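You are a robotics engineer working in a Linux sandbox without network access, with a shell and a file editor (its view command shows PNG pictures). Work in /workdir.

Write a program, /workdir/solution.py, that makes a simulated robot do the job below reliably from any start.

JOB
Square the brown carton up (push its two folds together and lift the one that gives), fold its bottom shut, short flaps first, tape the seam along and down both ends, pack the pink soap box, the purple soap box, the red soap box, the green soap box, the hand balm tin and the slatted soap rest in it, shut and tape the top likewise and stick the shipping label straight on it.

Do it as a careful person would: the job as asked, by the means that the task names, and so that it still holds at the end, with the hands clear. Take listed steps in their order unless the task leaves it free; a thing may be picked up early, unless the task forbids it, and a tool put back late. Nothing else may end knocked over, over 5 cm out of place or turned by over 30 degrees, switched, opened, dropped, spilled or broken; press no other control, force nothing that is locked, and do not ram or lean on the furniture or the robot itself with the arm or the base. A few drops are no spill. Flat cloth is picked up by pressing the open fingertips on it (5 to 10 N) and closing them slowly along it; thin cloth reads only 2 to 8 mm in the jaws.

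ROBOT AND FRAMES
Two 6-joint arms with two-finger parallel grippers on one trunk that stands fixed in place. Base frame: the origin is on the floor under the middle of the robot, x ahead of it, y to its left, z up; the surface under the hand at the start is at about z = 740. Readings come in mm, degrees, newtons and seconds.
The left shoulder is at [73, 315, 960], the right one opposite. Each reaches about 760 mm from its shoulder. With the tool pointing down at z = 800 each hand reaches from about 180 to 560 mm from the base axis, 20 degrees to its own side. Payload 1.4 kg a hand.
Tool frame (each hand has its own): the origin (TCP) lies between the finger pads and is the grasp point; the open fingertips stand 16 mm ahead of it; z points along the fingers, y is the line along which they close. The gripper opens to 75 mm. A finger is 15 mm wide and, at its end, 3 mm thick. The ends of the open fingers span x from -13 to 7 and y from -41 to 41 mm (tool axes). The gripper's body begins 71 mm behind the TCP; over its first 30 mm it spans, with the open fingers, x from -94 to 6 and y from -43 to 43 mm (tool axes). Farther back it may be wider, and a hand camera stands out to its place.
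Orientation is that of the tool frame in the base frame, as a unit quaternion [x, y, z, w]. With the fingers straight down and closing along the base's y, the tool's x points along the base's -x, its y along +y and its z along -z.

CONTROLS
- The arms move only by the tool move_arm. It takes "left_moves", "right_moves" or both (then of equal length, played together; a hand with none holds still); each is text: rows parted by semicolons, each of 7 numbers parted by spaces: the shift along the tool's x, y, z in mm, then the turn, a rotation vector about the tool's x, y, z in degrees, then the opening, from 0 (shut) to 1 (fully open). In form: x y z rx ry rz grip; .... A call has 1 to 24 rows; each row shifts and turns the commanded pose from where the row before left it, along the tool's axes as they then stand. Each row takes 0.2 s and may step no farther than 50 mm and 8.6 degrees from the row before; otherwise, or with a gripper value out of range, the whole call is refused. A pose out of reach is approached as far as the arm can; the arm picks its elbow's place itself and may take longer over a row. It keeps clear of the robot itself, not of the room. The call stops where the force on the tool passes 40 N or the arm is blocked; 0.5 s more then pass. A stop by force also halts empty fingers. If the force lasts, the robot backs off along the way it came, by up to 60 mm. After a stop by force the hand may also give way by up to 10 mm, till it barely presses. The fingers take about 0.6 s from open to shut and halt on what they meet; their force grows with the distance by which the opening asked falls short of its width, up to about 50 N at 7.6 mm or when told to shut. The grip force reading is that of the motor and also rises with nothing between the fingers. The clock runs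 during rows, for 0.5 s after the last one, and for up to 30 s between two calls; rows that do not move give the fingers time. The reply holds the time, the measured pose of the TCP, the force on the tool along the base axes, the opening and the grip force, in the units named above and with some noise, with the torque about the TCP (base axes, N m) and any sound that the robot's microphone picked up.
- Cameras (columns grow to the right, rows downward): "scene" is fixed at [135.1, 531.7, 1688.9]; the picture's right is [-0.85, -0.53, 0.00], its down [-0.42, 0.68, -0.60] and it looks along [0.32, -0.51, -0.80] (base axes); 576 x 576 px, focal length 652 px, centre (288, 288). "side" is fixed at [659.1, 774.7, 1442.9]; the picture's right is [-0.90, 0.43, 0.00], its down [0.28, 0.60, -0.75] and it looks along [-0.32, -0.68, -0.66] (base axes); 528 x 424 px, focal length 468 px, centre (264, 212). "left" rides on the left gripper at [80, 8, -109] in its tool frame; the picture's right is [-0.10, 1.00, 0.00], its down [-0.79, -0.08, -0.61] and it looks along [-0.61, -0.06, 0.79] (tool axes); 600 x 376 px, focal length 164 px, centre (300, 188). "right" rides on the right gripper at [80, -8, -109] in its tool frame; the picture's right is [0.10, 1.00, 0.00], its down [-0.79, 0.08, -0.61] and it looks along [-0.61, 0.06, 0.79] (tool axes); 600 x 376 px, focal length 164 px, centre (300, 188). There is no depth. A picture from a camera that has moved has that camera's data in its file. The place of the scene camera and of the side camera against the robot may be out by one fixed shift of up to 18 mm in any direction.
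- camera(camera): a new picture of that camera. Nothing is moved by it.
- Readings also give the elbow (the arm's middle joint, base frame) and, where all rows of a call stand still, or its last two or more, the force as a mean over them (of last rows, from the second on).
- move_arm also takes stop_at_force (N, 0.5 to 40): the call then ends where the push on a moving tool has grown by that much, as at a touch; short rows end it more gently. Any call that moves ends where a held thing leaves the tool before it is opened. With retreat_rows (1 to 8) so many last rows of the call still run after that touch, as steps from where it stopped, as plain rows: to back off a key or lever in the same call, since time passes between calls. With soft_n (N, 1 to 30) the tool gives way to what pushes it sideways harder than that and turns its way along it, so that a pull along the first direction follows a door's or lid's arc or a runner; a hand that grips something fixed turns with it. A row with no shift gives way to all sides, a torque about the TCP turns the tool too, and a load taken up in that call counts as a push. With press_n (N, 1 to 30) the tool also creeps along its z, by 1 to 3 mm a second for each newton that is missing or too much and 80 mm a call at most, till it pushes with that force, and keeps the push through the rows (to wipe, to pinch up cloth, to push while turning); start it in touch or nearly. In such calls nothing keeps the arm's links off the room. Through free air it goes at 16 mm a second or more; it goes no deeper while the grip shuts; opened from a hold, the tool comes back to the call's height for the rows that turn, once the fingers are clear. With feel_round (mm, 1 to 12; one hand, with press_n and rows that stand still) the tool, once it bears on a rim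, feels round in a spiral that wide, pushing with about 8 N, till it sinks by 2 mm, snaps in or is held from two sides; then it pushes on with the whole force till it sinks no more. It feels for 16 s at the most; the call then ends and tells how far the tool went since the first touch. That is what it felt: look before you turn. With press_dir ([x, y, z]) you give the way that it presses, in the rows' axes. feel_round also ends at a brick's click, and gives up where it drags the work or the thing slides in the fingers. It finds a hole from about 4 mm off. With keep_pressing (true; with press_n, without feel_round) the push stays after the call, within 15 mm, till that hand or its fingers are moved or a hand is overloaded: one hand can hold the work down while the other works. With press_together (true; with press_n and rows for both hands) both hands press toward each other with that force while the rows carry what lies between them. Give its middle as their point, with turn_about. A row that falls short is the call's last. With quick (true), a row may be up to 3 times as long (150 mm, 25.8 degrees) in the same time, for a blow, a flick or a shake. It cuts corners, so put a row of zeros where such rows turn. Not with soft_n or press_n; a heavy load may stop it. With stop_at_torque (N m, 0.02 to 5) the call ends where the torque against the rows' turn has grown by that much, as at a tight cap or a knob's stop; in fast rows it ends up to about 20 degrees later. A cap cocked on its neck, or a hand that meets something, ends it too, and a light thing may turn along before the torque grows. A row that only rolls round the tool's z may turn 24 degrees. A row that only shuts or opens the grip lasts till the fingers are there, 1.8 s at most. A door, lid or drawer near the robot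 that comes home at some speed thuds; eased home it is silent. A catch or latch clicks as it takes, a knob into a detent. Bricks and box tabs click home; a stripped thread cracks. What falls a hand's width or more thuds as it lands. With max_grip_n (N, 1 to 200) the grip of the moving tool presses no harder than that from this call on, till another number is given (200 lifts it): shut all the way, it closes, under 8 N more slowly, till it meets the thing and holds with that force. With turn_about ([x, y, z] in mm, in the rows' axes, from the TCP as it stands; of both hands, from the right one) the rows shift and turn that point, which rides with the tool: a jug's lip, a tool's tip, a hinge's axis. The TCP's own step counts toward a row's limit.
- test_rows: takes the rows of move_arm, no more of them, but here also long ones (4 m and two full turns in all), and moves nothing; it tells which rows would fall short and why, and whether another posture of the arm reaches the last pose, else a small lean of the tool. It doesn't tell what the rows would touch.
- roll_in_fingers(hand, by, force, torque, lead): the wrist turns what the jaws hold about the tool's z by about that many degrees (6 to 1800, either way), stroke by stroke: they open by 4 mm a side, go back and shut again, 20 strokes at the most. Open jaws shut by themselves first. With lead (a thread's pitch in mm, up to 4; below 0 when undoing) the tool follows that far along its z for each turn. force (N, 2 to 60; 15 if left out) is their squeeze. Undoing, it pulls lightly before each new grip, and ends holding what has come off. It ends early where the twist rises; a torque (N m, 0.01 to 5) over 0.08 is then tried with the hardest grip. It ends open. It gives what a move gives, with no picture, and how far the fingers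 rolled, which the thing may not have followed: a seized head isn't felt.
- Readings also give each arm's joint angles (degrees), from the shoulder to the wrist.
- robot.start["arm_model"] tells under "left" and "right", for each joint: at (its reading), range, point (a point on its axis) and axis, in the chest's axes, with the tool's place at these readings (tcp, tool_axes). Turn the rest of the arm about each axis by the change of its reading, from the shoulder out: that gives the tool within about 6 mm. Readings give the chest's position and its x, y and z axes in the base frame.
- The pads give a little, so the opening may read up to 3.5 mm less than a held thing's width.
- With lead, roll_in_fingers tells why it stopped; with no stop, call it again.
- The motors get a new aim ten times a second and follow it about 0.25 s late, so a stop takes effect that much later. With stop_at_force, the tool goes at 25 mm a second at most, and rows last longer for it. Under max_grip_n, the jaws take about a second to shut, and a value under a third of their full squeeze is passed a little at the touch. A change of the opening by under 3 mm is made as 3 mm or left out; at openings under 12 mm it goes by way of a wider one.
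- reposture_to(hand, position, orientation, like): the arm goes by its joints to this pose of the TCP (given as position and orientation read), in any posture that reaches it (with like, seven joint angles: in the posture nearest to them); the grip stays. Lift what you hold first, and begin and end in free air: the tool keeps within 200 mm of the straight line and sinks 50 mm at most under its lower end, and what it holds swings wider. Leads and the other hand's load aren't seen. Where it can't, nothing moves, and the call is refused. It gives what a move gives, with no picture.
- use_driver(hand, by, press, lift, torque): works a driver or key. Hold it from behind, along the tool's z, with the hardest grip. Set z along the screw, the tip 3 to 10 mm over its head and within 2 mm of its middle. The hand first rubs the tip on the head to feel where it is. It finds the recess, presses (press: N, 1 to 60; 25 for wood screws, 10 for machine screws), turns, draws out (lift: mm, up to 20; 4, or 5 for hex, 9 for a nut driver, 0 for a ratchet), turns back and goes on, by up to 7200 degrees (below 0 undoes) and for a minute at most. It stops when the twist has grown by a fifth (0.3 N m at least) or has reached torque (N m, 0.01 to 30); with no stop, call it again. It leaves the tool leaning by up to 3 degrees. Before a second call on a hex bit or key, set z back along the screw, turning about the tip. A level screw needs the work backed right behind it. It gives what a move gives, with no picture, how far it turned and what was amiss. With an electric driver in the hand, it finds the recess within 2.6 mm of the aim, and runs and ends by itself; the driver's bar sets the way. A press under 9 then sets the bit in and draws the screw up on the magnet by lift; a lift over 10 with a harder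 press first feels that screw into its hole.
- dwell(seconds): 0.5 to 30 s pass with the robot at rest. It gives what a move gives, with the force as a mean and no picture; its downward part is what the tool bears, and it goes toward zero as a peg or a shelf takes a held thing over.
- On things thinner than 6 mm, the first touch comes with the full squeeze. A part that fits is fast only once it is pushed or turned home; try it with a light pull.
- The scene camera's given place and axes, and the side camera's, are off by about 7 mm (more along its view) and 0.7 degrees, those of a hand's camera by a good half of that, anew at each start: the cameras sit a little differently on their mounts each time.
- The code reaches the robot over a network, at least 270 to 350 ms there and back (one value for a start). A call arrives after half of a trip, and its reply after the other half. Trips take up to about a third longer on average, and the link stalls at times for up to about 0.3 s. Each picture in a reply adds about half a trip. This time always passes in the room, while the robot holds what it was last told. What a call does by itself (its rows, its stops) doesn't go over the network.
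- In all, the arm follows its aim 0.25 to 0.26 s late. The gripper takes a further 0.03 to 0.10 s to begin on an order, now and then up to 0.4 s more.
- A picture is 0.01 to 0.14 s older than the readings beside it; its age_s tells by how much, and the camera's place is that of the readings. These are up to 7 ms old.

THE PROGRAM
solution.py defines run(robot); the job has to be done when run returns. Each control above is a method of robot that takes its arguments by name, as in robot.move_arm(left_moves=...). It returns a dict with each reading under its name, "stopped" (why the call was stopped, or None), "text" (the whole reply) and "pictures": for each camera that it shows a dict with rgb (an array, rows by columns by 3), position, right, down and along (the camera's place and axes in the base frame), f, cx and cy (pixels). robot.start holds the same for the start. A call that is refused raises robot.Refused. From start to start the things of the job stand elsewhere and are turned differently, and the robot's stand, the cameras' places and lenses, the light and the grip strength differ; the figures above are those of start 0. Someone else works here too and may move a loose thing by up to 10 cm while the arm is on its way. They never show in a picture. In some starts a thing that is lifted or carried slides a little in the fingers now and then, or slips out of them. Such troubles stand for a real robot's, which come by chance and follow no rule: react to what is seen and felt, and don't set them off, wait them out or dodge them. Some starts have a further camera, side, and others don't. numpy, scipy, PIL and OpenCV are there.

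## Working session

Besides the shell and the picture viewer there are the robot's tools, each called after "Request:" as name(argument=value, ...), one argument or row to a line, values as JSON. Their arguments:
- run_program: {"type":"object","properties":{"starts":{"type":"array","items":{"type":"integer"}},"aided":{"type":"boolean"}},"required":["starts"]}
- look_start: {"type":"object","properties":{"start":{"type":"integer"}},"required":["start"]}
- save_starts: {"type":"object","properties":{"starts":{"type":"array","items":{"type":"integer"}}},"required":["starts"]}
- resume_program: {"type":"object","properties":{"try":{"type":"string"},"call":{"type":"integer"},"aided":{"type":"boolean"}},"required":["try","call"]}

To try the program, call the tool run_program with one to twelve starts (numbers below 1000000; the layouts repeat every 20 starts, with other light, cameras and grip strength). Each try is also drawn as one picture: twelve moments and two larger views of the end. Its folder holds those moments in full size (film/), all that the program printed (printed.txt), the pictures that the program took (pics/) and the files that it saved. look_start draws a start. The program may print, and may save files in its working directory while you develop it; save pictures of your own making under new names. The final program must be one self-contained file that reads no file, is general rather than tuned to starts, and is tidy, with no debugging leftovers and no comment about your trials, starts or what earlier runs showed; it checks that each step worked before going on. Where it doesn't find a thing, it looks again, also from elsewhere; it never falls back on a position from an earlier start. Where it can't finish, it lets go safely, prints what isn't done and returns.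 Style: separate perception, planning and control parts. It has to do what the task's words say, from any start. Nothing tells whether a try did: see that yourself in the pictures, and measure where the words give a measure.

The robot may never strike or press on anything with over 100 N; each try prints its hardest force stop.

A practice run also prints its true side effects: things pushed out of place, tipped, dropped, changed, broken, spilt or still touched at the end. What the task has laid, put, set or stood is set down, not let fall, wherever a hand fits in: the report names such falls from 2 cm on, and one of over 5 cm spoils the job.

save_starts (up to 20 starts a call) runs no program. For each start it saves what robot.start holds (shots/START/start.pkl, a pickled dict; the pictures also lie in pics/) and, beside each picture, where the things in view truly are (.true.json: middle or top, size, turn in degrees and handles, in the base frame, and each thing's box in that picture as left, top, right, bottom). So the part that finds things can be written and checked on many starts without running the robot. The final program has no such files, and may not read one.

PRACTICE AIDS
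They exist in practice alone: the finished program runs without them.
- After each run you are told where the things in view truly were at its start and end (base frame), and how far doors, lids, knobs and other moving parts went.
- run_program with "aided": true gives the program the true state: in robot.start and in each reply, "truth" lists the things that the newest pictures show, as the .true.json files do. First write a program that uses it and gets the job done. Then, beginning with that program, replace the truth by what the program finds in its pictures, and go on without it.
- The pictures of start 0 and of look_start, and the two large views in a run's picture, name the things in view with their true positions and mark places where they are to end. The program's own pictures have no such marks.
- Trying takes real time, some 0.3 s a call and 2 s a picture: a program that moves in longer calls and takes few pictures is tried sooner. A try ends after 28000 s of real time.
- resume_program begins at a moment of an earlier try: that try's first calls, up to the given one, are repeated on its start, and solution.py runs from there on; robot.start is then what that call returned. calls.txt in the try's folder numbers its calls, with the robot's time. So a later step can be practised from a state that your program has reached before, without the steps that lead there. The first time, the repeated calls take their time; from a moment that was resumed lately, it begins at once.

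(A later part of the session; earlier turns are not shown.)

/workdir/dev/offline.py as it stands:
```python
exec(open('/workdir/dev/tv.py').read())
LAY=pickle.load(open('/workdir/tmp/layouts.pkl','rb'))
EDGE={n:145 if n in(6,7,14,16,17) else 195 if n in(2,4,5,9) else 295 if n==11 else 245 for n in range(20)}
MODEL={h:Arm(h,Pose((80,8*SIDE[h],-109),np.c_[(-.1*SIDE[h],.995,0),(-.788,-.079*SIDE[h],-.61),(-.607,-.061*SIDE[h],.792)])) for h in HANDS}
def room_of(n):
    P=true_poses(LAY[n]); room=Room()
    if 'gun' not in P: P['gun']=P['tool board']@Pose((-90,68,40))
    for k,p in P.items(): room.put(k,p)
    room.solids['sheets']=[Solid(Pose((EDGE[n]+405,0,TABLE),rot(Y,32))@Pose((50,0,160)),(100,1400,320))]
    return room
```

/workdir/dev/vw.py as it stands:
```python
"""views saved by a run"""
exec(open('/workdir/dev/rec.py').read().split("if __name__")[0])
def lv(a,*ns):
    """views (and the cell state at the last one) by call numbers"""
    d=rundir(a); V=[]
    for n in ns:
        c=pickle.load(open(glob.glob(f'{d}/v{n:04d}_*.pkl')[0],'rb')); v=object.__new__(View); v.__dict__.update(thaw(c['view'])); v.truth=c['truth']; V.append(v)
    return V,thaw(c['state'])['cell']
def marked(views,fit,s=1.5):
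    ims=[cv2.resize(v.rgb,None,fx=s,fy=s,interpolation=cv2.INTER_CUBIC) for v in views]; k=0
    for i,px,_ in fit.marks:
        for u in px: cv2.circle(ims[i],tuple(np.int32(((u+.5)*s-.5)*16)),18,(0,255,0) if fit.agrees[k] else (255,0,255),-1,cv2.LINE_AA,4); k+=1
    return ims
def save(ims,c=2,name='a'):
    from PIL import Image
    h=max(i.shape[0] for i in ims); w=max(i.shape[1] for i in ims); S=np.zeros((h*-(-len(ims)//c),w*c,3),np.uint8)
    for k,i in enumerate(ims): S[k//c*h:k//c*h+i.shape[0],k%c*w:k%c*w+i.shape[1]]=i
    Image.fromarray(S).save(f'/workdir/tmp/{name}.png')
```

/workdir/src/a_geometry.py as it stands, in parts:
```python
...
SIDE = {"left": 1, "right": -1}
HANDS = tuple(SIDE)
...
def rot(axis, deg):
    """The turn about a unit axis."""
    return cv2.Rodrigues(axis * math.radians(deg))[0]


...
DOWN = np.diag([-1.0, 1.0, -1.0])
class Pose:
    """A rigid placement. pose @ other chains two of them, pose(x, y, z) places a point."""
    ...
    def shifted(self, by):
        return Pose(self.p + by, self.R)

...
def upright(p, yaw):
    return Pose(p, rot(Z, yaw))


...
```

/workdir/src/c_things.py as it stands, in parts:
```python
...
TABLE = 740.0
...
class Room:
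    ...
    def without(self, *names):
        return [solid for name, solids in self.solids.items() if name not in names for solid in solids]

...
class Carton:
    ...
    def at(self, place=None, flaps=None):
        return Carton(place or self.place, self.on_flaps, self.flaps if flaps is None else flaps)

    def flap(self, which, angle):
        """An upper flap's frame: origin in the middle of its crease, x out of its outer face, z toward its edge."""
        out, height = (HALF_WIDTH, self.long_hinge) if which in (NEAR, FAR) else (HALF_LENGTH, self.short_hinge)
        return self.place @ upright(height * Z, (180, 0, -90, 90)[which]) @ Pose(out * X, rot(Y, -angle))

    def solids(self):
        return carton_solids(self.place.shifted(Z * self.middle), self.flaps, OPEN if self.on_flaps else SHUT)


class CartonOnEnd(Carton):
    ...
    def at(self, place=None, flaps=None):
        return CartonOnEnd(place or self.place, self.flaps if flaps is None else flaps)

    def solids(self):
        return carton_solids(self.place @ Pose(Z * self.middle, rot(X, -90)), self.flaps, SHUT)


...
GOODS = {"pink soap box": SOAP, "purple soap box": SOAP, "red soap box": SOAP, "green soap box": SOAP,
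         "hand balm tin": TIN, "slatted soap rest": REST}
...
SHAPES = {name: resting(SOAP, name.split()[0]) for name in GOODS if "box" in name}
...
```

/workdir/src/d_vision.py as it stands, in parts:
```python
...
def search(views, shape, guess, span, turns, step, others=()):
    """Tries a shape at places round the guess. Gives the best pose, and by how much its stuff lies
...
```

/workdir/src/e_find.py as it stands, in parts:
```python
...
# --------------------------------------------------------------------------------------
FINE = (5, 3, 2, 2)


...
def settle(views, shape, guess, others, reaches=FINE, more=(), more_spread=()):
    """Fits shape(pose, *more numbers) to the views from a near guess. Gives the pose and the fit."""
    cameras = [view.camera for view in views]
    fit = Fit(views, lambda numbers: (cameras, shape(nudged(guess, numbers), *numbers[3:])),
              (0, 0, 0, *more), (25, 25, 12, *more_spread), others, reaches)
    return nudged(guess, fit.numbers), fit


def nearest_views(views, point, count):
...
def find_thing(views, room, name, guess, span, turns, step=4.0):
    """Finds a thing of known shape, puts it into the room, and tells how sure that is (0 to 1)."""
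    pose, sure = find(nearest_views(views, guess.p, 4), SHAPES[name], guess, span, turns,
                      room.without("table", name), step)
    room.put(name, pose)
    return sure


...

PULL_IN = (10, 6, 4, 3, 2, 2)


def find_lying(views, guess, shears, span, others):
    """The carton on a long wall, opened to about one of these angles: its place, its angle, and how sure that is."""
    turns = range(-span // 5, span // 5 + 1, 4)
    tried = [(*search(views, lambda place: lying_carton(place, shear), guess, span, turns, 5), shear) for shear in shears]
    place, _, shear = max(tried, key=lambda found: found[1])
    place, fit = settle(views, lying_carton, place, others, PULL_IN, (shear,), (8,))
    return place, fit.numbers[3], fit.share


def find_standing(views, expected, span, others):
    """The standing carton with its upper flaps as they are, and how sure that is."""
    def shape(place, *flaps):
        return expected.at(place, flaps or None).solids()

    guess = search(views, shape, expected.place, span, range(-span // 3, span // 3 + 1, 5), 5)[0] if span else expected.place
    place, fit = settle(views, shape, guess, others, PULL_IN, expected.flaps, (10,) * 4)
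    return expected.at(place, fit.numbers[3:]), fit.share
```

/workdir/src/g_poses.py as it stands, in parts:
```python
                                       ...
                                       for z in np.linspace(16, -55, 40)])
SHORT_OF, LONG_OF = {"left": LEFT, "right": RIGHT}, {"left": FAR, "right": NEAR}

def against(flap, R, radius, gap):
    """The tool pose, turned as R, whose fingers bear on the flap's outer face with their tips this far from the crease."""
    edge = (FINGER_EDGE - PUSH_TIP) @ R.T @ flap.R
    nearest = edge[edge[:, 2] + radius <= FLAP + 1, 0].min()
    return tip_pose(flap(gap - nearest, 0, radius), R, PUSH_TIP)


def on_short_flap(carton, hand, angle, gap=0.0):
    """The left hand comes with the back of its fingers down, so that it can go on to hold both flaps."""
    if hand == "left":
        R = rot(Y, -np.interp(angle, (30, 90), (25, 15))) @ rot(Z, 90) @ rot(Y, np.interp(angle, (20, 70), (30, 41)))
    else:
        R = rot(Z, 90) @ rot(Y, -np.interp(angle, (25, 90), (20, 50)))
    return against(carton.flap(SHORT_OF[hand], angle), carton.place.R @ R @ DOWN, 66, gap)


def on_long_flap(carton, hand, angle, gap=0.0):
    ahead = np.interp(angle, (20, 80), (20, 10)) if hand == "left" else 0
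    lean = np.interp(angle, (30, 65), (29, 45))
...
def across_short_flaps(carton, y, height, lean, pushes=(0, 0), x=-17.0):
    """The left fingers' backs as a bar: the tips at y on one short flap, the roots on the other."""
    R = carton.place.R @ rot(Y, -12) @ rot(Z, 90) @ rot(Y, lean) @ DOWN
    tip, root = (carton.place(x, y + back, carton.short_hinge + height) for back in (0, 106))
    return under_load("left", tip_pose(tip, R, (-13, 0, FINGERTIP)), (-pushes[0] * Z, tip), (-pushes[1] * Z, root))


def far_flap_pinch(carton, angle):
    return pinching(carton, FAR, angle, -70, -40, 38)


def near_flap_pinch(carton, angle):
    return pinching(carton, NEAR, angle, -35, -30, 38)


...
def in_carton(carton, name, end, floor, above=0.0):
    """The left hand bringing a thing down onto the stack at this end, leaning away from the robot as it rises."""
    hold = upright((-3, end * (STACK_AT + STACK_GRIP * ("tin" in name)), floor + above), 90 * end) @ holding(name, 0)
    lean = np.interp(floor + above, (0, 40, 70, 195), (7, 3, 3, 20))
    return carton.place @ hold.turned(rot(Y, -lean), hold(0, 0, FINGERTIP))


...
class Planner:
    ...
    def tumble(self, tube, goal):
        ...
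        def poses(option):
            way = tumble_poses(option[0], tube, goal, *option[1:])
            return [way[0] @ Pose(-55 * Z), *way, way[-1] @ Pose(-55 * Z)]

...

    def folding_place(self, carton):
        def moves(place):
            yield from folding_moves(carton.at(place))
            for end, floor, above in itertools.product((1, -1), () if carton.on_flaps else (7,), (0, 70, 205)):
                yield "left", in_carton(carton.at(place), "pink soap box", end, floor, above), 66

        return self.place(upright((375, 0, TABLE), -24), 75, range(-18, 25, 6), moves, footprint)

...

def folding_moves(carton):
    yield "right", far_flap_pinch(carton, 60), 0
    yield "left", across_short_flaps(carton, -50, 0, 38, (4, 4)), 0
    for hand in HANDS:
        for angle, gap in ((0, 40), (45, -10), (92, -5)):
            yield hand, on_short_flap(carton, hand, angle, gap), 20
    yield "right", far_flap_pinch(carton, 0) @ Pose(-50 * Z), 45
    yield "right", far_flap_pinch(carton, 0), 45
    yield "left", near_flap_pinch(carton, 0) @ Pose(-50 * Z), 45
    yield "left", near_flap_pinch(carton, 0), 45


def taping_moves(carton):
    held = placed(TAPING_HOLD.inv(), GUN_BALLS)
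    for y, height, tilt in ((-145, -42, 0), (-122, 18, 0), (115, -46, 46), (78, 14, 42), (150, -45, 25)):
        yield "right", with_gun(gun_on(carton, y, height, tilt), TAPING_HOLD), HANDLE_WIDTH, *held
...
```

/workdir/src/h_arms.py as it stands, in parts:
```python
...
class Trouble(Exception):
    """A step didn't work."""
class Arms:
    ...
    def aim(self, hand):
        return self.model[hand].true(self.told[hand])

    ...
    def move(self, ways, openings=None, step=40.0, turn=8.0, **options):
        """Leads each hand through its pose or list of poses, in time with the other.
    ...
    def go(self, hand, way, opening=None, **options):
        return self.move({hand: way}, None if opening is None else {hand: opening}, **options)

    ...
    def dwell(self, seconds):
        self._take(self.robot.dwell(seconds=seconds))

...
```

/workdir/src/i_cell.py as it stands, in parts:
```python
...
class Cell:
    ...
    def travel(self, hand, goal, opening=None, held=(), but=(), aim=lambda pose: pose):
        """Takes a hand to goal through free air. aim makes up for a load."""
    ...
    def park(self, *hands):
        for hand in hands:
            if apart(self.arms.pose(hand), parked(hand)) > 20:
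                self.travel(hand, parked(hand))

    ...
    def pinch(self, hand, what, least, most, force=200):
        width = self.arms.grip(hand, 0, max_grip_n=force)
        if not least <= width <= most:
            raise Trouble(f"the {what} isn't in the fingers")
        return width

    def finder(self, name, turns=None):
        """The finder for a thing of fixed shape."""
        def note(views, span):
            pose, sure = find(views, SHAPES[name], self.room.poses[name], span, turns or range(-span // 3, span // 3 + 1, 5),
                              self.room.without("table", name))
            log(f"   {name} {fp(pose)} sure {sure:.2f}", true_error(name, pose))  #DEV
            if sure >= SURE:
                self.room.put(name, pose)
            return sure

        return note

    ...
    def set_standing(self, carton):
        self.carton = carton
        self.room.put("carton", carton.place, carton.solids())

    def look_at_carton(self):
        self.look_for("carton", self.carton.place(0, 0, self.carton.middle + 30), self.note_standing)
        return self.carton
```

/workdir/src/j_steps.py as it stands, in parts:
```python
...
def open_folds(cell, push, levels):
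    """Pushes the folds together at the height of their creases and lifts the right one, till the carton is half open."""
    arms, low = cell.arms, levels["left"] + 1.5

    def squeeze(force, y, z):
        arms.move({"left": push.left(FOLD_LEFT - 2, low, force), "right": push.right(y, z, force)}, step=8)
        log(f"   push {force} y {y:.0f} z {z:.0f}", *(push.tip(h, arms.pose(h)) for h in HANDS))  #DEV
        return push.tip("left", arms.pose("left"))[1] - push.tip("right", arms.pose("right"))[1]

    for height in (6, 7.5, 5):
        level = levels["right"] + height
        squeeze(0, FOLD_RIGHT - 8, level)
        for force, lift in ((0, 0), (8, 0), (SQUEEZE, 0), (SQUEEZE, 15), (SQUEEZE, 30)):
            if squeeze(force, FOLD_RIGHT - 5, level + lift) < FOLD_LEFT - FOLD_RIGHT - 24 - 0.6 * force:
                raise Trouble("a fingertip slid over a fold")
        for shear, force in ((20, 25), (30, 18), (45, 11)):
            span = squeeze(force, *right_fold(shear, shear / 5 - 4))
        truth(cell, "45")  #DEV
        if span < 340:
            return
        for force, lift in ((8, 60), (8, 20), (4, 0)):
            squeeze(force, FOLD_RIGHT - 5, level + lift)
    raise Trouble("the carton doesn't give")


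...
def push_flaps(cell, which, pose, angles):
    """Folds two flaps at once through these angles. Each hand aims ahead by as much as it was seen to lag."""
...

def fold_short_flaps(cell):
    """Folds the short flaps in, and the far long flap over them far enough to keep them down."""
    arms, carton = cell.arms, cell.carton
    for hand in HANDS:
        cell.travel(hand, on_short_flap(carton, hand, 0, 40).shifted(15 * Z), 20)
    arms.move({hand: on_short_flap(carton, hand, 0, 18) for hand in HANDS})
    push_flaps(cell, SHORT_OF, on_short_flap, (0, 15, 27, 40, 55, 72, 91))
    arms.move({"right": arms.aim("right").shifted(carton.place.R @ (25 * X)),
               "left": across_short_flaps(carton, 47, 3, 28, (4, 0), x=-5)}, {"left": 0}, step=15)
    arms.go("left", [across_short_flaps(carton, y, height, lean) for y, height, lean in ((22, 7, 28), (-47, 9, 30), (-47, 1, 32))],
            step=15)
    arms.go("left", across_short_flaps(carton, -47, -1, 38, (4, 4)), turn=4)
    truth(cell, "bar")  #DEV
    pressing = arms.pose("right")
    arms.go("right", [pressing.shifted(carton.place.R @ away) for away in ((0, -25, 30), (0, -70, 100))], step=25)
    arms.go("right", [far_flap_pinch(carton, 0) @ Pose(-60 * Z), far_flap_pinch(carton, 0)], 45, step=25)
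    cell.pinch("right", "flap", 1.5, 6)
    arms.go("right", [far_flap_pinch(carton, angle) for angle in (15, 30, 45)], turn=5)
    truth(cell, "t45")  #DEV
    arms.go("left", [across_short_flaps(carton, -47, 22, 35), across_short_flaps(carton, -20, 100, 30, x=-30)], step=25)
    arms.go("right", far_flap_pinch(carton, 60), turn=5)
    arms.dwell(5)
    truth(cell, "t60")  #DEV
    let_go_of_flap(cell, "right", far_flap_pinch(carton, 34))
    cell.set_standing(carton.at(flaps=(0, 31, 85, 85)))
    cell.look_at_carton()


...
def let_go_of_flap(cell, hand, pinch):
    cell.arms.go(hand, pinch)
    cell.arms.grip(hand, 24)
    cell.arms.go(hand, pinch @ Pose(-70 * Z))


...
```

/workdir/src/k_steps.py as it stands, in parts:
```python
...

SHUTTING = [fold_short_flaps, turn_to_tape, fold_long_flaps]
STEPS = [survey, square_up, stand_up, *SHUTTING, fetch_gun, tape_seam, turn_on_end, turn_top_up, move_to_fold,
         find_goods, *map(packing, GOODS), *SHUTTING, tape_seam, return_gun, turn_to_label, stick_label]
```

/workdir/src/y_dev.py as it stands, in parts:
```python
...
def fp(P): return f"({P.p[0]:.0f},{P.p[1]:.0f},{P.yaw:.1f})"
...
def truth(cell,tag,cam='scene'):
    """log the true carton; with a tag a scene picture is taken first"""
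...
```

```bash
cd /workdir && grep -n "^def " lib1.py | tr '\n' ' '; echo; for r in 030 031; do echo "--- $r"; sed -n '/^def run/,$p' runs/${r}_start3/solution.py | head -30; cut -c1-200 runs/${r}_start3/log.txt | grep -v "^ *\(left\|right\)" | head -30; done; cat old/short1.py
```

```text
1:def stand(C): 4:def yaw_turn(b,W0,W1,top=261): 17:def long_T(W,h,a,r,hz,F=0,lean=45): 22:def fold_long(b,W,hz): 28:def gun_aim(G,T,*loads): return under_load('right',G@T,(4.8*Z,G.apply(GUN_COM)),*loads) 30:def gun_truth(b,c='scene',name=None): 32:def take_gun(b,G,T): 35:def lay_gun(b,G,T): 38:def flap_push(V,h,half,hz,a,lean,tau,r=54,ahead=0,gap=0): 47:def fold_short(b,W,hz,top): 55:def fold_long(b,W,hz): 64:def clear(b): b.move({h:tip_pose(vec(330,SIDE[h]*220,1040),rot(Y,-15)@DOWN) for h in HANDS}) 65:def flap_angle(V,h,half,hz,pose): 69:def flap_pose(V,h,half,hz,a,lean,F,r=56,ahead=0,gap=0): 76:def fold_pair(b,V,half,hz,top,lean,ahead,Fmax=13): 89:def fold_long(b,W,hz): 92:def fold_pair(b,V,half,hz,angles,lean,ahead,r=62,most=42): 107:def fold_long(b,W,hz): 110:def gun_at(W,y,z,lam,x=0): 113:def hold_both(W,z,F=0,y=55,lean=30,roll=0): 116:def hold_side(W,z,F=0,y=0): 119:def roller(b,W): return W.inv().apply((b.pose('right')@FLIP.inv()).apply(ROLLER)) 120:def hold_side(W,z,F=0,y=0): 123:def restore(b,run,n=None): 131:def gun_true(b,W): 140:def fold_pair(b,V,half,hz,angles,lean,ahead,r=62,most=45,opening=50): 157:def fold_long(b,W,hz): 161:def unskew(b,*hands): 164:def yaw_turn(b,W0,W1,top=261,y=35,tilt=-35): 170:def quarter(b,W,z0,z1,far,goal,F=11,tag='q'): 191:def turn_plans(W0,W1,top,hands=HANDS,up=12): 202:def yaw_turn(b,W0,W1,top,**k): 207:def pack_one(b,W,name,depth,k,floor): 229:def clearance(hand,q,opening,boxes,other,held=()): 233:def route(hand,a,b,opening,boxes,other,held=(),want=22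): 249:def travel(b,hand,goal,boxes,opening=None,held=(),then=(),**k): 253:def carton_box(W,top): return (W@Pose((0,0,top/2)),(168,228,top)) 254:def pack_one(b,W,name,depth,k,floor): 274:def twist_pose(W,hz,side,end,a,tilt,r=45,y=70): 277:def flap_touch(V,s,half,hz,a,R,r=62,gap=0,x=0): 282:def press_pair(b,T,angles,axis,measure,most=35,first=0): 294:def pinch(L,tilt,fin=1,d=18,skew=0): 
--- 030
def run(robot):
    b=DevArms(robot); b.verbose=False
    W=upright((375.8,-9.6,740),0); hz=177.5
    W=W.shifted(Y*4.6)
    lean=lambda a:np.interp(a,(25,60,120,160),(12,30,30,14))
    T=lambda h,a,tau=.35,**k:flap_push(W,h,111.7,hz,a,lean(a),tau,**k)
    def cycle(top,hold,name):
        b.move({h:[T(h,a) for a in np.linspace(60,top,6)] for h in HANDS},step=15); b.carton(name+'in')
        if hold: b.dwell(hold); b.carton(name+'held')
        b.move({h:[T(h,a,0) for a in np.linspace(top-15,50,5)] for h in HANDS},step=25); b.carton(name+'out')
    cycle(125,0,'a'); cycle(125,0,'b'); cycle(125,25,'c'); b.dwell(20); b.carton('c2')
    cycle(145,0,'d'); cycle(160,0,'e')
   [2] carton ain p=[375.8  -9.6 871.2] yaw=0.4 th=90 roll=-0 res=2 LBF=131 LW=88 RBF=131
   [4] carton aout p=[375.6 -10.  871.3] yaw=0.1 th=90 roll=0 res=2 BBF=-8 LBF=84 LW=88 RBF=73
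   [6] carton bin p=[375.8  -9.8 871.2] yaw=0.3 th=90 roll=-0 res=3 LBF=132 LW=88 RBF=131
   [8] carton bout p=[375.5 -11.  871.2] yaw=0.0 th=90 roll=0 res=2 BBF=-8 LBF=85 LW=88 RBF=75
   [10] carton cin p=[375.7 -10.8 871.2] yaw=0.2 th=90 roll=-0 res=3 LBF=133 LW=88 RBF=132
   [12] carton cheld p=[375.7 -10.8 871.2] yaw=0.2 th=90 roll=-0 res=3 LBF=134 LW=88 RBF=134
   [14] carton cout p=[375.8 -12.2 871.3] yaw=-0.3 th=90 roll=0 res=2 BBF=-8 LBF=87 LW=88 RBF=81
   [16] carton c2 p=[375.8 -12.2 871.3] yaw=-0.3 th=90 roll=0 res=2 BBF=-8 LBF=87 LW=88 RBF=81
   [18] carton din p=[375.2 -12.5 871.2] yaw=0.2 th=0 roll=0 res=3 LBF=155 LW=88 RBF=150
   [20] carton dout p=[375.4 -12.5 871.3] yaw=-0.2 th=90 roll=0 res=2 BBF=-8 LBF=96 LW=88 RBF=96
   [22] carton ein p=[375.2 -11.8 872. ] yaw=0.2 th=90 roll=-0 res=3 LBF=166 LW=88 RBF=165
   [24] carton eout p=[375.5 -12.  871.2] yaw=-0.6 th=0 roll=0 res=2 BBF=-8 LBF=104 LW=88 RBF=104
--- 031
def run(robot):
    b=DevArms(robot); b.verbose=False
    W=upright((375.8,-9.6,740),0); hz=177.5
    W=W.shifted(Y*4.6)
    lean=lambda a:np.interp(a,(25,60,120,160),(12,30,30,14))
    T=lambda h,a,tau=.35,**k:flap_push(W,h,111.7,hz,a,lean(a),tau,**k)
    def cycle(top,hold,name):
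        b.move({h:[T(h,a) for a in np.linspace(60,top,6)] for h in HANDS},step=15); b.carton(name+'in')
        for _ in range(hold): b.dwell(30)
        b.move({h:[T(h,a,0) for a in np.linspace(top-15,50,5)] for h in HANDS},step=25); b.carton(name+'out')
    cycle(118,1,'a'); cycle(118,1,'b'); cycle(118,3,'c'); cycle(118,0,'d'); cycle(118,0,'e')
   [2] carton ain p=[375.6  -9.8 871.3] yaw=0.2 th=90 roll=-0 res=2 BBF=-8 LBF=126 LW=88 RBF=125
   [5] carton aout p=[375.6 -10.  871.3] yaw=0.1 th=90 roll=0 res=2 BBF=-8 LBF=78 LW=88 RBF=74
   [7] carton bin p=[375.6 -10.  871.3] yaw=0.1 th=90 roll=0 res=2 BBF=-8 LBF=127 LW=88 RBF=125
   [10] carton bout p=[375.7 -10.7 871.3] yaw=0.0 th=90 roll=0 res=2 BBF=-8 LBF=84 LW=88 RBF=74
   [12] carton cin p=[375.5 -10.3 871.3] yaw=0.0 th=90 roll=-0 res=2 BBF=-8 LBF=126 LW=88 RBF=126
   [17] carton cout p=[375.5 -11.2 871.3] yaw=-0.1 th=90 roll=0 res=3 BBF=-8 LBF=85 LW=88 RBF=75
   [19] carton din p=[375.5 -11.5 871.2] yaw=-0.1 th=0 roll=0 res=2 BBF=-8 LBF=125 LW=88 RBF=126
   [21] carton dout p=[375.8 -11.5 871.3] yaw=-0.3 th=90 roll=0 res=2 BBF=-8 LBF=85 LW=88 RBF=75
   [23] carton ein p=[375.8 -11.5 871.3] yaw=-0.3 th=90 roll=0 res=2 BBF=-8 LBF=126 LW=88 RBF=125
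   [25] carton eout p=[375.6 -11.5 871.3] yaw=-0.4 th=90 roll=0 res=2 BBF=-8 LBF=86 LW=88 RBF=75
def run(robot):
    b=DevArms(robot)
    W=upright((373,-5,740),0); hz=177.5
    def T(h,a,r,lean=30,F=0):
        s=SIDE[h]; R=W.R@rot(X,-s*lean)@rot(Z,-s*90)@DOWN
        out=vec(0,s*cos(a),sin(a)); along=vec(0,-s*sin(a),cos(a))
        pt=W.apply(vec(0,s*111.7,hz)+r*along+2*out)
        return under_load(h,Pose(pt-R@vec(-3,0,16),R),-F*(W.R@out),pt)
    b.go('right',tip_pose(vec(400,-120,1030),b.aim['right'].R))
    b.move({h:T(h,-45,110) for h in HANDS},{h:40 for h in HANDS})
    b.move({h:T(h,-25,62) for h in HANDS}); b.carton('f0')
    for top in (90,115,135):
        b.move({h:[T(h,a,58,F=max(0,min(a,50))/12) for a in np.arange(0 if top==90 else 30,top+1,15.)]+[T(h,top,58,F=4)] for h in HANDS},step=15); b.carton(f'f{top}')
        b.move({h:[T(h,a,58) for a in np.arange(top,20,-20.)]+[T(h,15,65)] for h in HANDS},step=20); b.carton(f'b{top}')
    b.move({h:T(h,-30,110) for h in HANDS}); b.dwell(10); b.carton('e')
```

```bash
cd /workdir && cat > tmp/t1.py <<'E'
exec(open('/workdir/dev/vw.py').read())
V,c=lv('75_37',39,40)
room=c['room']; oth=room.without('table','carton'); g=room.poses['carton']
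print(search(V,lying_carton,g,45,range(-9,10,4),5)[1], search(V,lying_carton,g,0,[0],5)[1], [v.grey for v in V])
p,fit=settle(V,lying_carton,g,oth,PULL_IN,(2,),(8,)); print(fp(p),fit.share,len(fit.agrees))
save(marked(V,fit,1.1))
E
python3 tmp/t1.py
```

```text
0.3401785428256886 0.33063475196041275 [array([167., 163., 149.]), array([177., 168., 157.])]
(287,27,-6.1) 0.81 200
```

View /workdir/tmp/a.png

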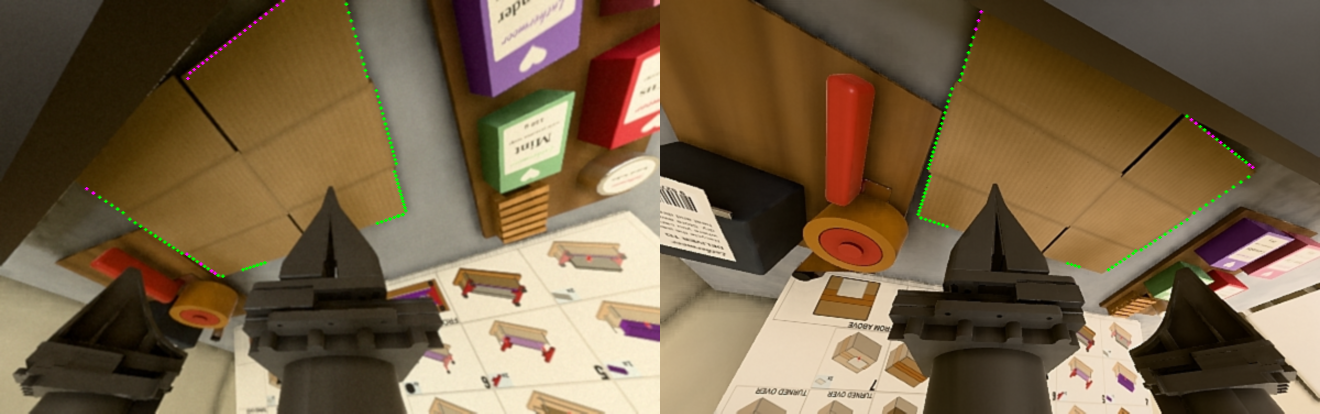

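```bash
cd /workdir && cat > dev/ed.py <<'E'
import glob
def sub(a,b,count=1):
    hits=[p for p in sorted(glob.glob('/workdir/src/*.py')) if a in open(p).read()]
    assert len(hits)==1,(hits,a[:80]); s=open(hits[0]).read(); assert s.count(a)==count,(s.count(a),a[:80]); open(hits[0],'w').write(s.replace(a,b))
def redef(name,text,indent=''):
    """replace a whole def (top level or method)"""
    import re
    pat=re.compile(r'^'+indent+r'def '+name+r'\(.*?(?=\n+'+(r'    (?:def |@)|\n\n\n\S|\Z' if indent else r'\S|\n*\Z')+')',re.S|re.M)
    hits=[p for p in sorted(glob.glob('/workdir/src/*.py')) if pat.search(open(p).read())]
    assert len(hits)==1,(hits,name); s=open(hits[0]).read(); open(hits[0],'w').write(pat.sub(lambda m:text.strip('\n'),s,1))
E
python3 - <<'E'
exec(open('/workdir/dev/ed.py').read())
redef('find','''
def find(views, shape, guess, span, turns, others, step=4.0, reaches=FINE, more=((),), more_spread=()):
    """Fits shape(pose, *more numbers) at the guess and, unless it plainly lies there, at the best place of a search.
    Gives the pose, the further numbers, and how well the outline agrees (0 to 1)."""
    def fitted(start, numbers):
        pose, fit = settle(views, shape, start, others, reaches, numbers, more_spread)
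        return pose, fit.numbers[3:], fit.share

    found = [fitted(guess, more[0])] if span <= NEARBY else []
    if not found or found[0][2] < PLAIN:
        searched = [(*search(views, lambda pose: shape(pose, *numbers), guess, span, list(turns), step), numbers)
                    for numbers in more]
        start, contrast, numbers = max(searched, key=lambda result: result[1])
        pose, numbers, share = fitted(start, numbers)
        found.append((pose, numbers, min(share, 2.5 * contrast)))
    return max(found, key=lambda result: result[2])
''')
sub("FINE = (5, 3, 2, 2)\n","FINE, PULL_IN = (5, 3, 2, 2), (10, 6, 4, 3, 2, 2)  # pixels searched for an edge, round by round\nNEARBY, PLAIN = 45, 0.78\n")
sub("PULL_IN = (10, 6, 4, 3, 2, 2)\n\n\n","")
sub("""    pose, sure = find(nearest_views(views, guess.p, 4), SHAPES[name], guess, span, turns,
                      room.without("table", name), step)""","""    pose, _, sure = find(nearest_views(views, guess.p, 4), SHAPES[name], guess, span, turns,
                         room.without("table", name), step)""")
redef('find_lying','''
def find_lying(views, guess, shears, span, others):
    """The carton on a long wall, opened to about one of these angles: its place, its angle, and how sure that is."""
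    place, (shear,), sure = find(views, lying_carton, guess, span, range(-span // 5, span // 5 + 1, 4), others, 5,
                                 PULL_IN, [(shear,) for shear in shears], (8,))
    return place, shear, sure
''')
redef('find_standing','''
def find_standing(views, expected, span, others):
    """The standing carton with its upper flaps as they are, and how sure that is."""
    place, flaps, sure = find(views, lambda place, *flaps: expected.at(place, flaps).solids(), expected.place, span,
                              range(-span // 3, span // 3 + 1, 5), others, 5, PULL_IN, [expected.flaps], (10,) * 4)
    return expected.at(place, flaps), sure
''')
sub("""            pose, sure = find(views, SHAPES[name], self.room.poses[name], span, turns or range(-span // 3, span // 3 + 1, 5),
                              self.room.without("table", name))""","""            pose, _, sure = find(views, SHAPES[name], self.room.poses[name], span, range(-span // 3, span // 3 + 1, 5),
                                 self.room.without("table", name))""")
sub("def finder(self, name, turns=None):","def finder(self, name):")
sub("*way, way[-1] @ Pose(-55 * Z)]","*way, way[-1] @ Pose(-80 * Z)]")
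sub("for height in (6, 7.5, 5):","for height in (7, 8.5, 5.5):")
redef('on_short_flap','''
def on_short_flap(carton, hand, angle, gap=0.0):
    """Over the full carton the left hand comes with the back of its fingers down, to go on to hold both flaps."""
    if carton.on_flaps:
        R = rot(X, -SIDE[hand] * np.interp(angle, (25, 80, 100, 160), (18, 38, 38, 15))) @ rot(Z, -SIDE[hand] * 90)
    elif hand == "left":
        R = rot(Y, -np.interp(angle, (30, 90), (25, 15))) @ rot(Z, 90) @ rot(Y, np.interp(angle, (20, 70), (30, 41)))
    else:
        R = rot(Z, 90) @ rot(Y, -np.interp(angle, (25, 90), (20, 50)))
    return against(carton.flap(SHORT_OF[hand], angle), carton.place.R @ R @ DOWN, np.interp(angle, (90, 130), (66, 58)), gap)
''')
redef('folding_moves','''
def folding_moves(carton):
    yield "right", far_flap_pinch(carton, 60), 0
    for hand in HANDS:
        for angle, gap in ((0, 40), (45, -10), (92, -5), (OVERBEND if carton.on_flaps else 92, -5)):
            yield hand, on_short_flap(carton, hand, angle, gap), 20
    yield "right", far_flap_pinch(carton, 0) @ Pose(-50 * Z), 45
    yield "right", far_flap_pinch(carton, 0), 45
    yield "left", near_flap_pinch(carton, 0) @ Pose(-50 * Z), 45
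    yield "left", near_flap_pinch(carton, 0), 45
    if not carton.on_flaps:
        yield "left", across_short_flaps(carton, -50, 0, 38, (4, 4)), 0
        for end, above in itertools.product((1, -1), (0, 70, 205)):
            yield "left", in_carton(carton, "pink soap box", end, 7, above), 66
''')
redef('folding_place','''
    def folding_place(self, carton):
        return self.place(upright((375, 0, TABLE), -12 if carton.on_flaps else -24), 75, range(-18, 25, 6),
                          lambda place: folding_moves(carton.at(place)), footprint)
''','    ')
sub('''SHORT_OF, LONG_OF = {''','''OVERBEND = 160.0  # a short flap bent this far springs back to about level
SHORT_OF, LONG_OF = {''')
redef('fold_short_flaps','''
def push_short_flaps(cell, angles):
    carton = cell.carton
    for hand in HANDS:
        cell.travel(hand, on_short_flap(carton, hand, 0, 40).shifted(15 * Z), 20)
    cell.arms.move({hand: on_short_flap(carton, hand, 0, 18) for hand in HANDS})
    push_flaps(cell, SHORT_OF, on_short_flap, (0, 15, 27, 40, 55, 72, *angles))


def twist_far_flap(cell, meanwhile=lambda: None):
    """Folds the far long flap over the short ones, far enough to keep them down."""
    arms, carton = cell.arms, cell.carton
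    arms.go("right", far_flap_pinch(carton, 0), 45, step=25)
    cell.pinch("right", "flap", 1.5, 6)
    arms.go("right", [far_flap_pinch(carton, angle) for angle in (15, 30, 45)], turn=5)
    truth(cell, "t45")  #DEV
    meanwhile()
    arms.go("right", far_flap_pinch(carton, 60), turn=5)
    arms.dwell(5)
    truth(cell, "t60")  #DEV
    let_go_of_flap(cell, "right", far_flap_pinch(carton, 34))
    cell.set_standing(carton.at(flaps=(0, 31, *np.maximum(carton.flaps[2:], 85))))
    cell.look_at_carton()


def overbend_short_flaps(cell):
    """Bends the empty carton's short flaps right in, so that they stay level by themselves."""
    arms, carton = cell.arms, cell.carton
    push_short_flaps(cell, (91, 115, 140, OVERBEND))
    arms.dwell(4)
    arms.move({hand: [on_short_flap(carton, hand, angle, 3) for angle in (140, 115, 90, 65, 40)] for hand in HANDS}, step=25)
    cell.set_standing(carton.at(flaps=(0, 0, 92, 92)))
    if min(cell.look_at_carton().flaps[2:]) < 83:
        raise Trouble("the short flaps sprang back")


def fold_over_short_flaps(cell):
    cell.park("left")
    cell.travel("right", far_flap_pinch(cell.carton, 0) @ Pose(-60 * Z), 45)
    twist_far_flap(cell)


def hold_and_fold_over(cell):
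    """Folds the full carton's short flaps in, and holds both with one hand till a long flap lies over them."""
    arms, carton = cell.arms, cell.carton
    push_short_flaps(cell, (91,))
    arms.move({"right": arms.aim("right").shifted(carton.place.R @ (25 * X)),
               "left": across_short_flaps(carton, 47, 3, 28, (4, 0), x=-5)}, {"left": 0}, step=15)
    arms.go("left", [across_short_flaps(carton, y, height, lean) for y, height, lean in ((22, 7, 28), (-47, 9, 30), (-47, 1, 32))],
            step=15)
    arms.go("left", across_short_flaps(carton, -47, -1, 38, (4, 4)), turn=4)
    truth(cell, "bar")  #DEV
    pressing = arms.pose("right")
    arms.go("right", [pressing.shifted(carton.place.R @ away) for away in ((0, -25, 30), (0, -70, 100))], step=25)
    arms.go("right", far_flap_pinch(carton, 0) @ Pose(-60 * Z), 45, step=25)
    away = [across_short_flaps(carton, -47, 22, 35), across_short_flaps(carton, -20, 100, 30, x=-30)]
    twist_far_flap(cell, lambda: arms.go("left", away, step=25))
''')
sub('''SHUTTING = [fold_short_flaps, turn_to_tape, fold_long_flaps]
STEPS = [survey, square_up, stand_up, *SHUTTING, fetch_gun, tape_seam, turn_on_end, turn_top_up, move_to_fold,
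         find_goods, *map(packing, GOODS), *SHUTTING, tape_seam, return_gun, turn_to_label, stick_label]''',
'''STEPS = [survey, square_up, stand_up, overbend_short_flaps, fold_over_short_flaps, turn_to_tape, fold_long_flaps,
         fetch_gun, tape_seam, turn_on_end, turn_top_up, move_to_fold, find_goods, *map(packing, GOODS),
         hold_and_fold_over, turn_to_tape, fold_long_flaps, tape_seam, return_gun, turn_to_label, stick_label]''')
E
sed -n '/^def find(/,/^def find_sheets/p' src/e_find.py | tail -8; (python3 dev/dryrun.py 3 4 > tmp/d1.txt 2>&1 & python3 dev/dryrun.py 16 17 > tmp/d2.txt 2>&1; wait); cat tmp/d1.txt tmp/d2.txt;  python3 dev/dryrun.py 3 -v | sed -n '/== stand_up/,/== fetch/p' | cut -c1-150
```

```text
                    for numbers in more]
        start, contrast, numbers = max(searched, key=lambda result: result[1])
        pose, numbers, share = fitted(start, numbers)
        found.append((pose, numbers, min(share, 2.5 * contrast)))
    return max(found, key=lambda result: result[2])


def find_sheets(views, others):
3 | tape_seam m6 g8to a31 | pack hand b m10 g7go a99 | pack slatte m10 g6go a99 | hold_and_fo m10 g89ro a-2 | tape_seam m10 g8to a30 | stick_label m10 g-3fe a57 | 531s
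4 | tape_seam m5 g8to a30 | pack hand b m10 g7go a99 | pack slatte m10 g6go a99 | hold_and_fo m10 g89ro a-2 | tape_seam m10 g8to a30 | stick_label m10 g-3fe a57 | 546s
16 | square_up m10 g8go a88 | tape_seam m-0 g8to a32 | turn_on_end m-0 g5ro a63 | pack pink s m10 g-15ro a99 | pack purple m7 g-38ro a99 | pack hand b m10 g7go a99 | pack slatte m10 g6go a99 | hold_and_fo m10 g89ro a-2 | tape_seam m10 g7ro a30 | stick_label m10 g1fe a54 | 539s
17 | stand_up m5 g8ro a51 | tape_seam m6 g8to a31 | pack pink s m8 g-36ro a99 | pack purple m10 g-34ro a99 | pack hand b m10 g7go a99 | pack slatte m10 g6go a99 | hold_and_fo m10 g89ro a-2 | tape_seam m10 g8to a30 | stick_label m10 g-3fe a57 | 540s
== stand_up
   tumble left to (345,0,0.0) 0.98
== overbend_short_flaps
   flaps 15 [-0. -0.  0.] [-0.  0.  0.]
   flaps 27 [-0. -0.  0.] [-0.  0.  0.]
   flaps 40 [-0. -0.  0.] [-0.  0.  0.]
   flaps 55 [-0. -0.  0.] [-0.  0.  0.]
   flaps 72 [ 0. -0.  0.] [0. 0. 0.]
   flaps 91 [ 0. -0.  0.] [0. 0. 0.]
   flaps 115 [ 0. -0.  0.] [0. 0. 0.]
   flaps 140 [ 0. -0.  0.] [0. 0. 0.]
   flaps 160.0 [ 0. -0.  0.] [0. 0. 0.]
== fold_over_short_flaps
== turn_to_tape
   taping place (415,-25,65.0)
== fold_long_flaps
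   flaps 25 [ 0. -0.  0.] [-0.  0.  0.]
   flaps 35 [ 0. -0.  0.] [-0.  0.  0.]
   flaps 45 [ 0. -0.  0.] [-0.  0.  0.]
   flaps 57 [ 0. -0.  0.] [-0.  0.  0.]
   flaps 70 [ 0. -0.  0.] [0. 0. 0.]
   flaps 83 [ 0. -0.  0.] [0. 0. 0.]
   flaps 95 [ 0. -0.  0.] [0. 0. 0.]
== fetch_gun
```

```bash
cd /workdir && ./mk
```

```text
(no output)
```

Request:
run_program(
  starts=[3,37,4],
  aided=true,
)

```text
start 3: the program ran to its end; ended at 448 s after 237 calls; force stops 0; side effects: pk gun is still touched; picture: runs/076_start3/film.png
truly, at the start (base frame, mm): pink soap box middle [342.0, 325.0, 766.0], turned -79.0 degrees; brown carton inside top [344.0, 58.0, 823.0], turned -88.0 degrees; purple soap box middle [355.0, 236.0, 766.0], turned -81.0 degrees; red soap box middle [454.0, 340.0, 766.0], turned -83.0 degrees; green soap box middle [467.0, 251.0, 766.0], turned -85.0 degrees; hand balm tin middle [553.0, 356.0, 763.0], turned -82.0 degrees; slatted soap rest middle [581.0, 267.0, 760.0], turned 8.0 degrees; shipping label middle [521.0, -464.0, 826.0], turned -95.0 degrees; brown carton back bottom flap middle [302.0, -103.0, 751.0], turned to 0.0 degrees (shut 90.0, open 0.0); brown carton back wall middle [394.0, -100.0, 751.0], turned to 178.0 degrees (shut 90.0, open 0.0); brown carton front bottom flap middle [297.0, 57.0, 742.0], turned to 0.0 degrees (shut 90.0, open 0.0); brown carton left bottom flap middle [300.0, 87.0, 748.0], turned to 0.0 degrees (shut 90.0, open 0.0); brown carton right wall middle [395.0, -130.0, 745.0], turned to 2.0 degrees (shut 90.0, open 0.0); order board middle [460.0, 296.0, 745.0], turned -82.0 degrees; brown carton left wall middle [388.0, 90.0, 748.0], turned to 2.0 degrees (shut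 90.0, open 0.0); brown carton back top flap middle [485.0, -97.0, 751.0], turned to 0.0 degrees (shut 90.0, open 0.0)
truly, at the end (base frame, mm): brown carton middle [378.0, -50.0, 871.0], turned -34.0 degrees; pink soap box middle [342.0, 325.0, 766.0], turned -79.0 degrees; brown carton inside top [424.0, 18.0, 916.0], turned -34.0 degrees; purple soap box middle [355.0, 236.0, 766.0], turned -81.0 degrees; red soap box middle [454.0, 340.0, 766.0], turned -83.0 degrees; green soap box middle [467.0, 251.0, 766.0], turned -85.0 degrees; hand balm tin middle [553.0, 356.0, 763.0], turned -82.0 degrees; slatted soap rest middle [581.0, 267.0, 760.0], turned 8.0 degrees; shipping label middle [521.0, -464.0, 826.0], turned -95.0 degrees; brown carton back bottom flap middle [452.0, 49.0, 922.0], turned to 90.4 degrees (shut 90.0, open 0.0); red tape gun middle [214.0, -71.0, 1079.0], turned -37.0 degrees; brown carton left bottom flap middle [367.0, 55.0, 916.0], turned to 92.7 degrees (shut 90.0, open 0.0); brown carton back wall middle [475.0, 82.0, 871.0], turned to 92.2 degrees (shut 90.0, open 0.0); brown carton front bottom flap middle [401.0, -16.0, 922.0], turned to 90.3 degrees (shut 90.0, open 0.0); brown carton right bottom flap middle [487.0, -22.0, 916.0], turned to 93.1 degrees (shut 90.0, open 0.0); brown carton left wall middle [334.0, 79.0, 871.0], turned to 87.8 degrees (shut 90.0, open 0.0)
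truly, parts that move: brown carton back bottom flap turns from 90 (shut) to 0 (open) degrees: 0 at the start, -13.4 to 90.4 on the way, 90.4 at the end; brown carton back wall turns from 90 (shut) to 0 (open) degrees: 178 at the start, 45 to 178 on the way, 92.2 at the end; brown carton front bottom flap turns from 90 (shut) to 0 (open) degrees: 0 at the start, -5.8 to 90.4 on the way, 90.3 at the end; brown carton left bottom flap turns from 90 (shut) to 0 (open) degrees: 0 at the start, 0 to 156 on the way, 92.7 at the end; brown carton right wall turns from 90 (shut) to 0 (open) degrees: 2 at the start, 2 to 135 on the way, 87.8 at the end; brown carton left wall turns from 90 (shut) to 0 (open) degrees: 2 at the start, 2 to 135 on the way, 87.8 at the end; brown carton back top flap turns from 90 (shut) to 0 (open) degrees: 0 at the start, -0.2 to 1.2 on the way, 1.2 at the end; brown carton right top flap turns from 90 (shut) to 0 (open) degrees: -0 at the start, -0 to -0 on the way, -0 at the end

start 37: the program ran to its end; ended at 510 s after 266 calls; force stops 0; side effects: none; picture: runs/076_start37/film.png
truly, at the start (base frame, mm): brown carton middle [288.0, 27.0, 742.0], turned -96.0 degrees; pink soap box middle [263.0, 332.0, 766.0], turned -85.0 degrees; brown carton inside top [244.0, 32.0, 823.0], turned -96.0 degrees; purple soap box middle [266.0, 242.0, 766.0], turned -87.0 degrees; red soap box middle [375.0, 336.0, 766.0], turned -89.0 degrees; green soap box middle [379.0, 246.0, 766.0], turned -91.0 degrees; hand balm tin middle [475.0, 343.0, 763.0], turned -88.0 degrees; slatted soap rest middle [495.0, 251.0, 760.0], turned 2.0 degrees; shipping label middle [399.0, -460.0, 826.0], turned -100.0 degrees; brown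 carton back wall middle [271.0, -132.0, 751.0], turned to 178.0 degrees (shut 90.0, open 0.0); order board middle [377.0, 291.0, 745.0], turned -88.0 degrees; brown carton left wall middle [291.0, 57.0, 748.0], turned to 2.0 degrees (shut 90.0, open 0.0); brown carton front bottom flap middle [197.0, 37.0, 742.0], turned to 0.0 degrees (shut 90.0, open 0.0); brown carton back bottom flap middle [180.0, -122.0, 751.0], turned to 0.0 degrees (shut 90.0, open 0.0); brown carton left bottom flap middle [204.0, 67.0, 748.0], turned to 0.0 degrees (shut 90.0, open 0.0); brown carton front top flap middle [379.0, 18.0, 742.0], turned to 0.0 degrees (shut 90.0, open 0.0)
truly, at the end (base frame, mm): brown carton middle [375.0, -75.0, 853.0], turned 74.0 degrees; pink soap box middle [263.0, 332.0, 766.0], turned -85.0 degrees; purple soap box middle [266.0, 242.0, 766.0], turned -87.0 degrees; red soap box middle [375.0, 336.0, 766.0], turned -89.0 degrees; green soap box middle [379.0, 246.0, 766.0], turned -91.0 degrees; hand balm tin middle [475.0, 343.0, 763.0], turned -88.0 degrees; slatted soap rest middle [495.0, 251.0, 760.0], turned 2.0 degrees; shipping label middle [399.0, -460.0, 826.0], turned -100.0 degrees; brown carton left top flap middle [312.0, 23.0, 964.0], turned to 1.2 degrees (shut 90.0, open 0.0); brown carton left wall middle [396.0, 0.0, 965.0], turned to 87.8 degrees (shut 90.0, open 0.0); brown carton left bottom flap middle [440.0, -13.0, 925.0], turned to 91.3 degrees (shut 90.0, open 0.0); brown carton front top flap middle [288.0, -50.0, 853.0], turned to 1.1 degrees (shut 90.0, open 0.0); brown carton back top flap middle [332.0, 107.0, 854.0], turned to 0.3 degrees (shut 90.0, open 0.0); brown carton front bottom flap middle [435.0, -50.0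, 855.0], turned to 90.3 degrees (shut 90.0, open 0.0); brown carton back wall middle [420.0, 82.0, 854.0], turned to 92.2 degrees (shut 90.0, open 0.0); brown carton back bottom flap middle [457.0, 30.0, 852.0], turned to 90.4 degrees (shut 90.0, open 0.0)
truly, parts that move: brown carton back wall turns from 90 (shut) to 0 (open) degrees: 178 at the start, 45 to 178 on the way, 92.2 at the end; brown carton left wall turns from 90 (shut) to 0 (open) degrees: 2 at the start, 2 to 135 on the way, 87.8 at the end; brown carton front bottom flap turns from 90 (shut) to 0 (open) degrees: 0 at the start, -4.2 to 90.4 on the way, 90.3 at the end; brown carton back bottom flap turns from 90 (shut) to 0 (open) degrees: 0 at the start, -19.1 to 90.4 on the way, 90.4 at the end; brown carton left bottom flap turns from 90 (shut) to 0 (open) degrees: 0 at the start, 0 to 156.1 on the way, 91.3 at the end; brown carton front top flap turns from 90 (shut) to 0 (open) degrees: 0 at the start, -0.4 to 2 on the way, 1.1 at the end; brown carton back top flap turns from 90 (shut) to 0 (open) degrees: 0 at the start, 0 to 1.1 on the way, 0.3 at the end; brown carton right top flap turns from 90 (shut) to 0 (open) degrees: -0 at the start, -0 to -0 on the way, -0 at the end

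start 4: the program ran to its end; ended at 348 s after 184 calls; force stops 1, the hardest at 48 N; side effects: pk gun is still touched; picture: runs/076_start4/film.png
truly, at the start (base frame, mm): brown carton middle [372.0, 150.0, 742.0], turned -90.0 degrees; pink soap box middle [503.0, 585.0, 766.0], turned -159.0 degrees; brown carton inside top [327.0, 150.0, 823.0], turned -90.0 degrees; purple soap box middle [418.0, 558.0, 766.0], turned -161.0 degrees; red soap box middle [538.0, 478.0, 766.0], turned -163.0 degrees; green soap box middle [452.0, 450.0, 766.0], turned -165.0 degrees; hand balm tin middle [570.0, 383.0, 763.0], turned -162.0 degrees; slatted soap rest middle [488.0, 340.0, 760.0], turned -72.0 degrees; shipping label middle [450.0, -354.0, 826.0], turned -90.0 degrees; brown carton back bottom flap middle [281.0, -10.0, 751.0], turned to 0.0 degrees (shut 90.0, open 0.0); brown carton back wall middle [372.0, -10.0, 751.0], turned to 178.0 degrees (shut 90.0, open 0.0); brown carton front bottom flap middle [281.0, 150.0, 742.0], turned to 0.0 degrees (shut 90.0, open 0.0); brown carton left bottom flap middle [285.0, 180.0, 748.0], turned to 0.0 degrees (shut 90.0, open 0.0); brown carton left wall middle [372.0, 180.0, 748.0], turned to 2.0 degrees (shut 90.0, open 0.0); brown carton back top flap middle [463.0, -10.0, 751.0], turned to 0.0 degrees (shut 90.0, open 0.0); brown carton front top flap middle [463.0, 150.0, 742.0], turned to 0.0 degrees (shut 90.0, open 0.0)
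truly, at the end (base frame, mm): brown carton middle [388.0, -22.0, 871.0], turned -32.0 degrees; pink soap box middle [503.0, 585.0, 766.0], turned -159.0 degrees; brown carton inside top [431.0, 48.0, 916.0], turned -32.0 degrees; purple soap box middle [418.0, 558.0, 766.0], turned -161.0 degrees; red soap box middle [538.0, 478.0, 766.0], turned -163.0 degrees; green soap box middle [452.0, 450.0, 766.0], turned -165.0 degrees; hand balm tin middle [570.0, 383.0, 763.0], turned -162.0 degrees; slatted soap rest middle [488.0, 340.0, 760.0], turned -72.0 degrees; shipping label middle [451.0, -354.0, 829.0], turned -90.0 degrees; red tape gun middle [332.0, -349.0, 846.0], turned -65.0 degrees; packing tool board middle [416.0, -292.0, 745.0], turned -90.0 degrees; brown carton front bottom flap middle [405.0, 6.0, 947.0], turned to 52.9 degrees (shut 90.0, open 0.0); brown carton left bottom flap middle [372.0, 83.0, 917.0], turned to 91.6 degrees (shut 90.0, open 0.0); label feeder middle [477.0, -354.0, 788.0], turned -90.0 degrees; brown carton back bottom flap middle [462.0, 87.0, 948.0], turned to 51.4 degrees (shut 90.0, open 0.0); brown carton left wall middle [339.0, 106.0, 871.0], turned to 88.0 degrees (shut 90.0, open 0.0)
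truly, parts that move: brown carton back bottom flap turns from 90 (shut) to 0 (open) degrees: 0 at the start, -19.3 to 90.4 on the way, 51.4 at the end; brown carton back wall turns from 90 (shut) to 0 (open) degrees: 178 at the start, 45 to 178 on the way, 92 at the end; brown carton front bottom flap turns from 90 (shut) to 0 (open) degrees: 0 at the start, -6.6 to 90.3 on the way, 52.9 at the end; brown carton left bottom flap turns from 90 (shut) to 0 (open) degrees: 0 at the start, 0 to 154.6 on the way, 91.6 at the end; brown carton left wall turns from 90 (shut) to 0 (open) degrees: 2 at the start, 2 to 135 on the way, 88 at the end; brown carton back top flap turns from 90 (shut) to 0 (open) degrees: 0 at the start, -0.4 to 1 on the way, 1 at the end; brown carton front top flap turns from 90 (shut) to 0 (open) degrees: 0 at the start, -1.1 to 0.6 on the way, -1.1 at the end; brown carton right bottom flap turns from 90 (shut) to 0 (open) degrees: -0 at the start, -0 to 159.4 on the way, 94.7 at the end
```

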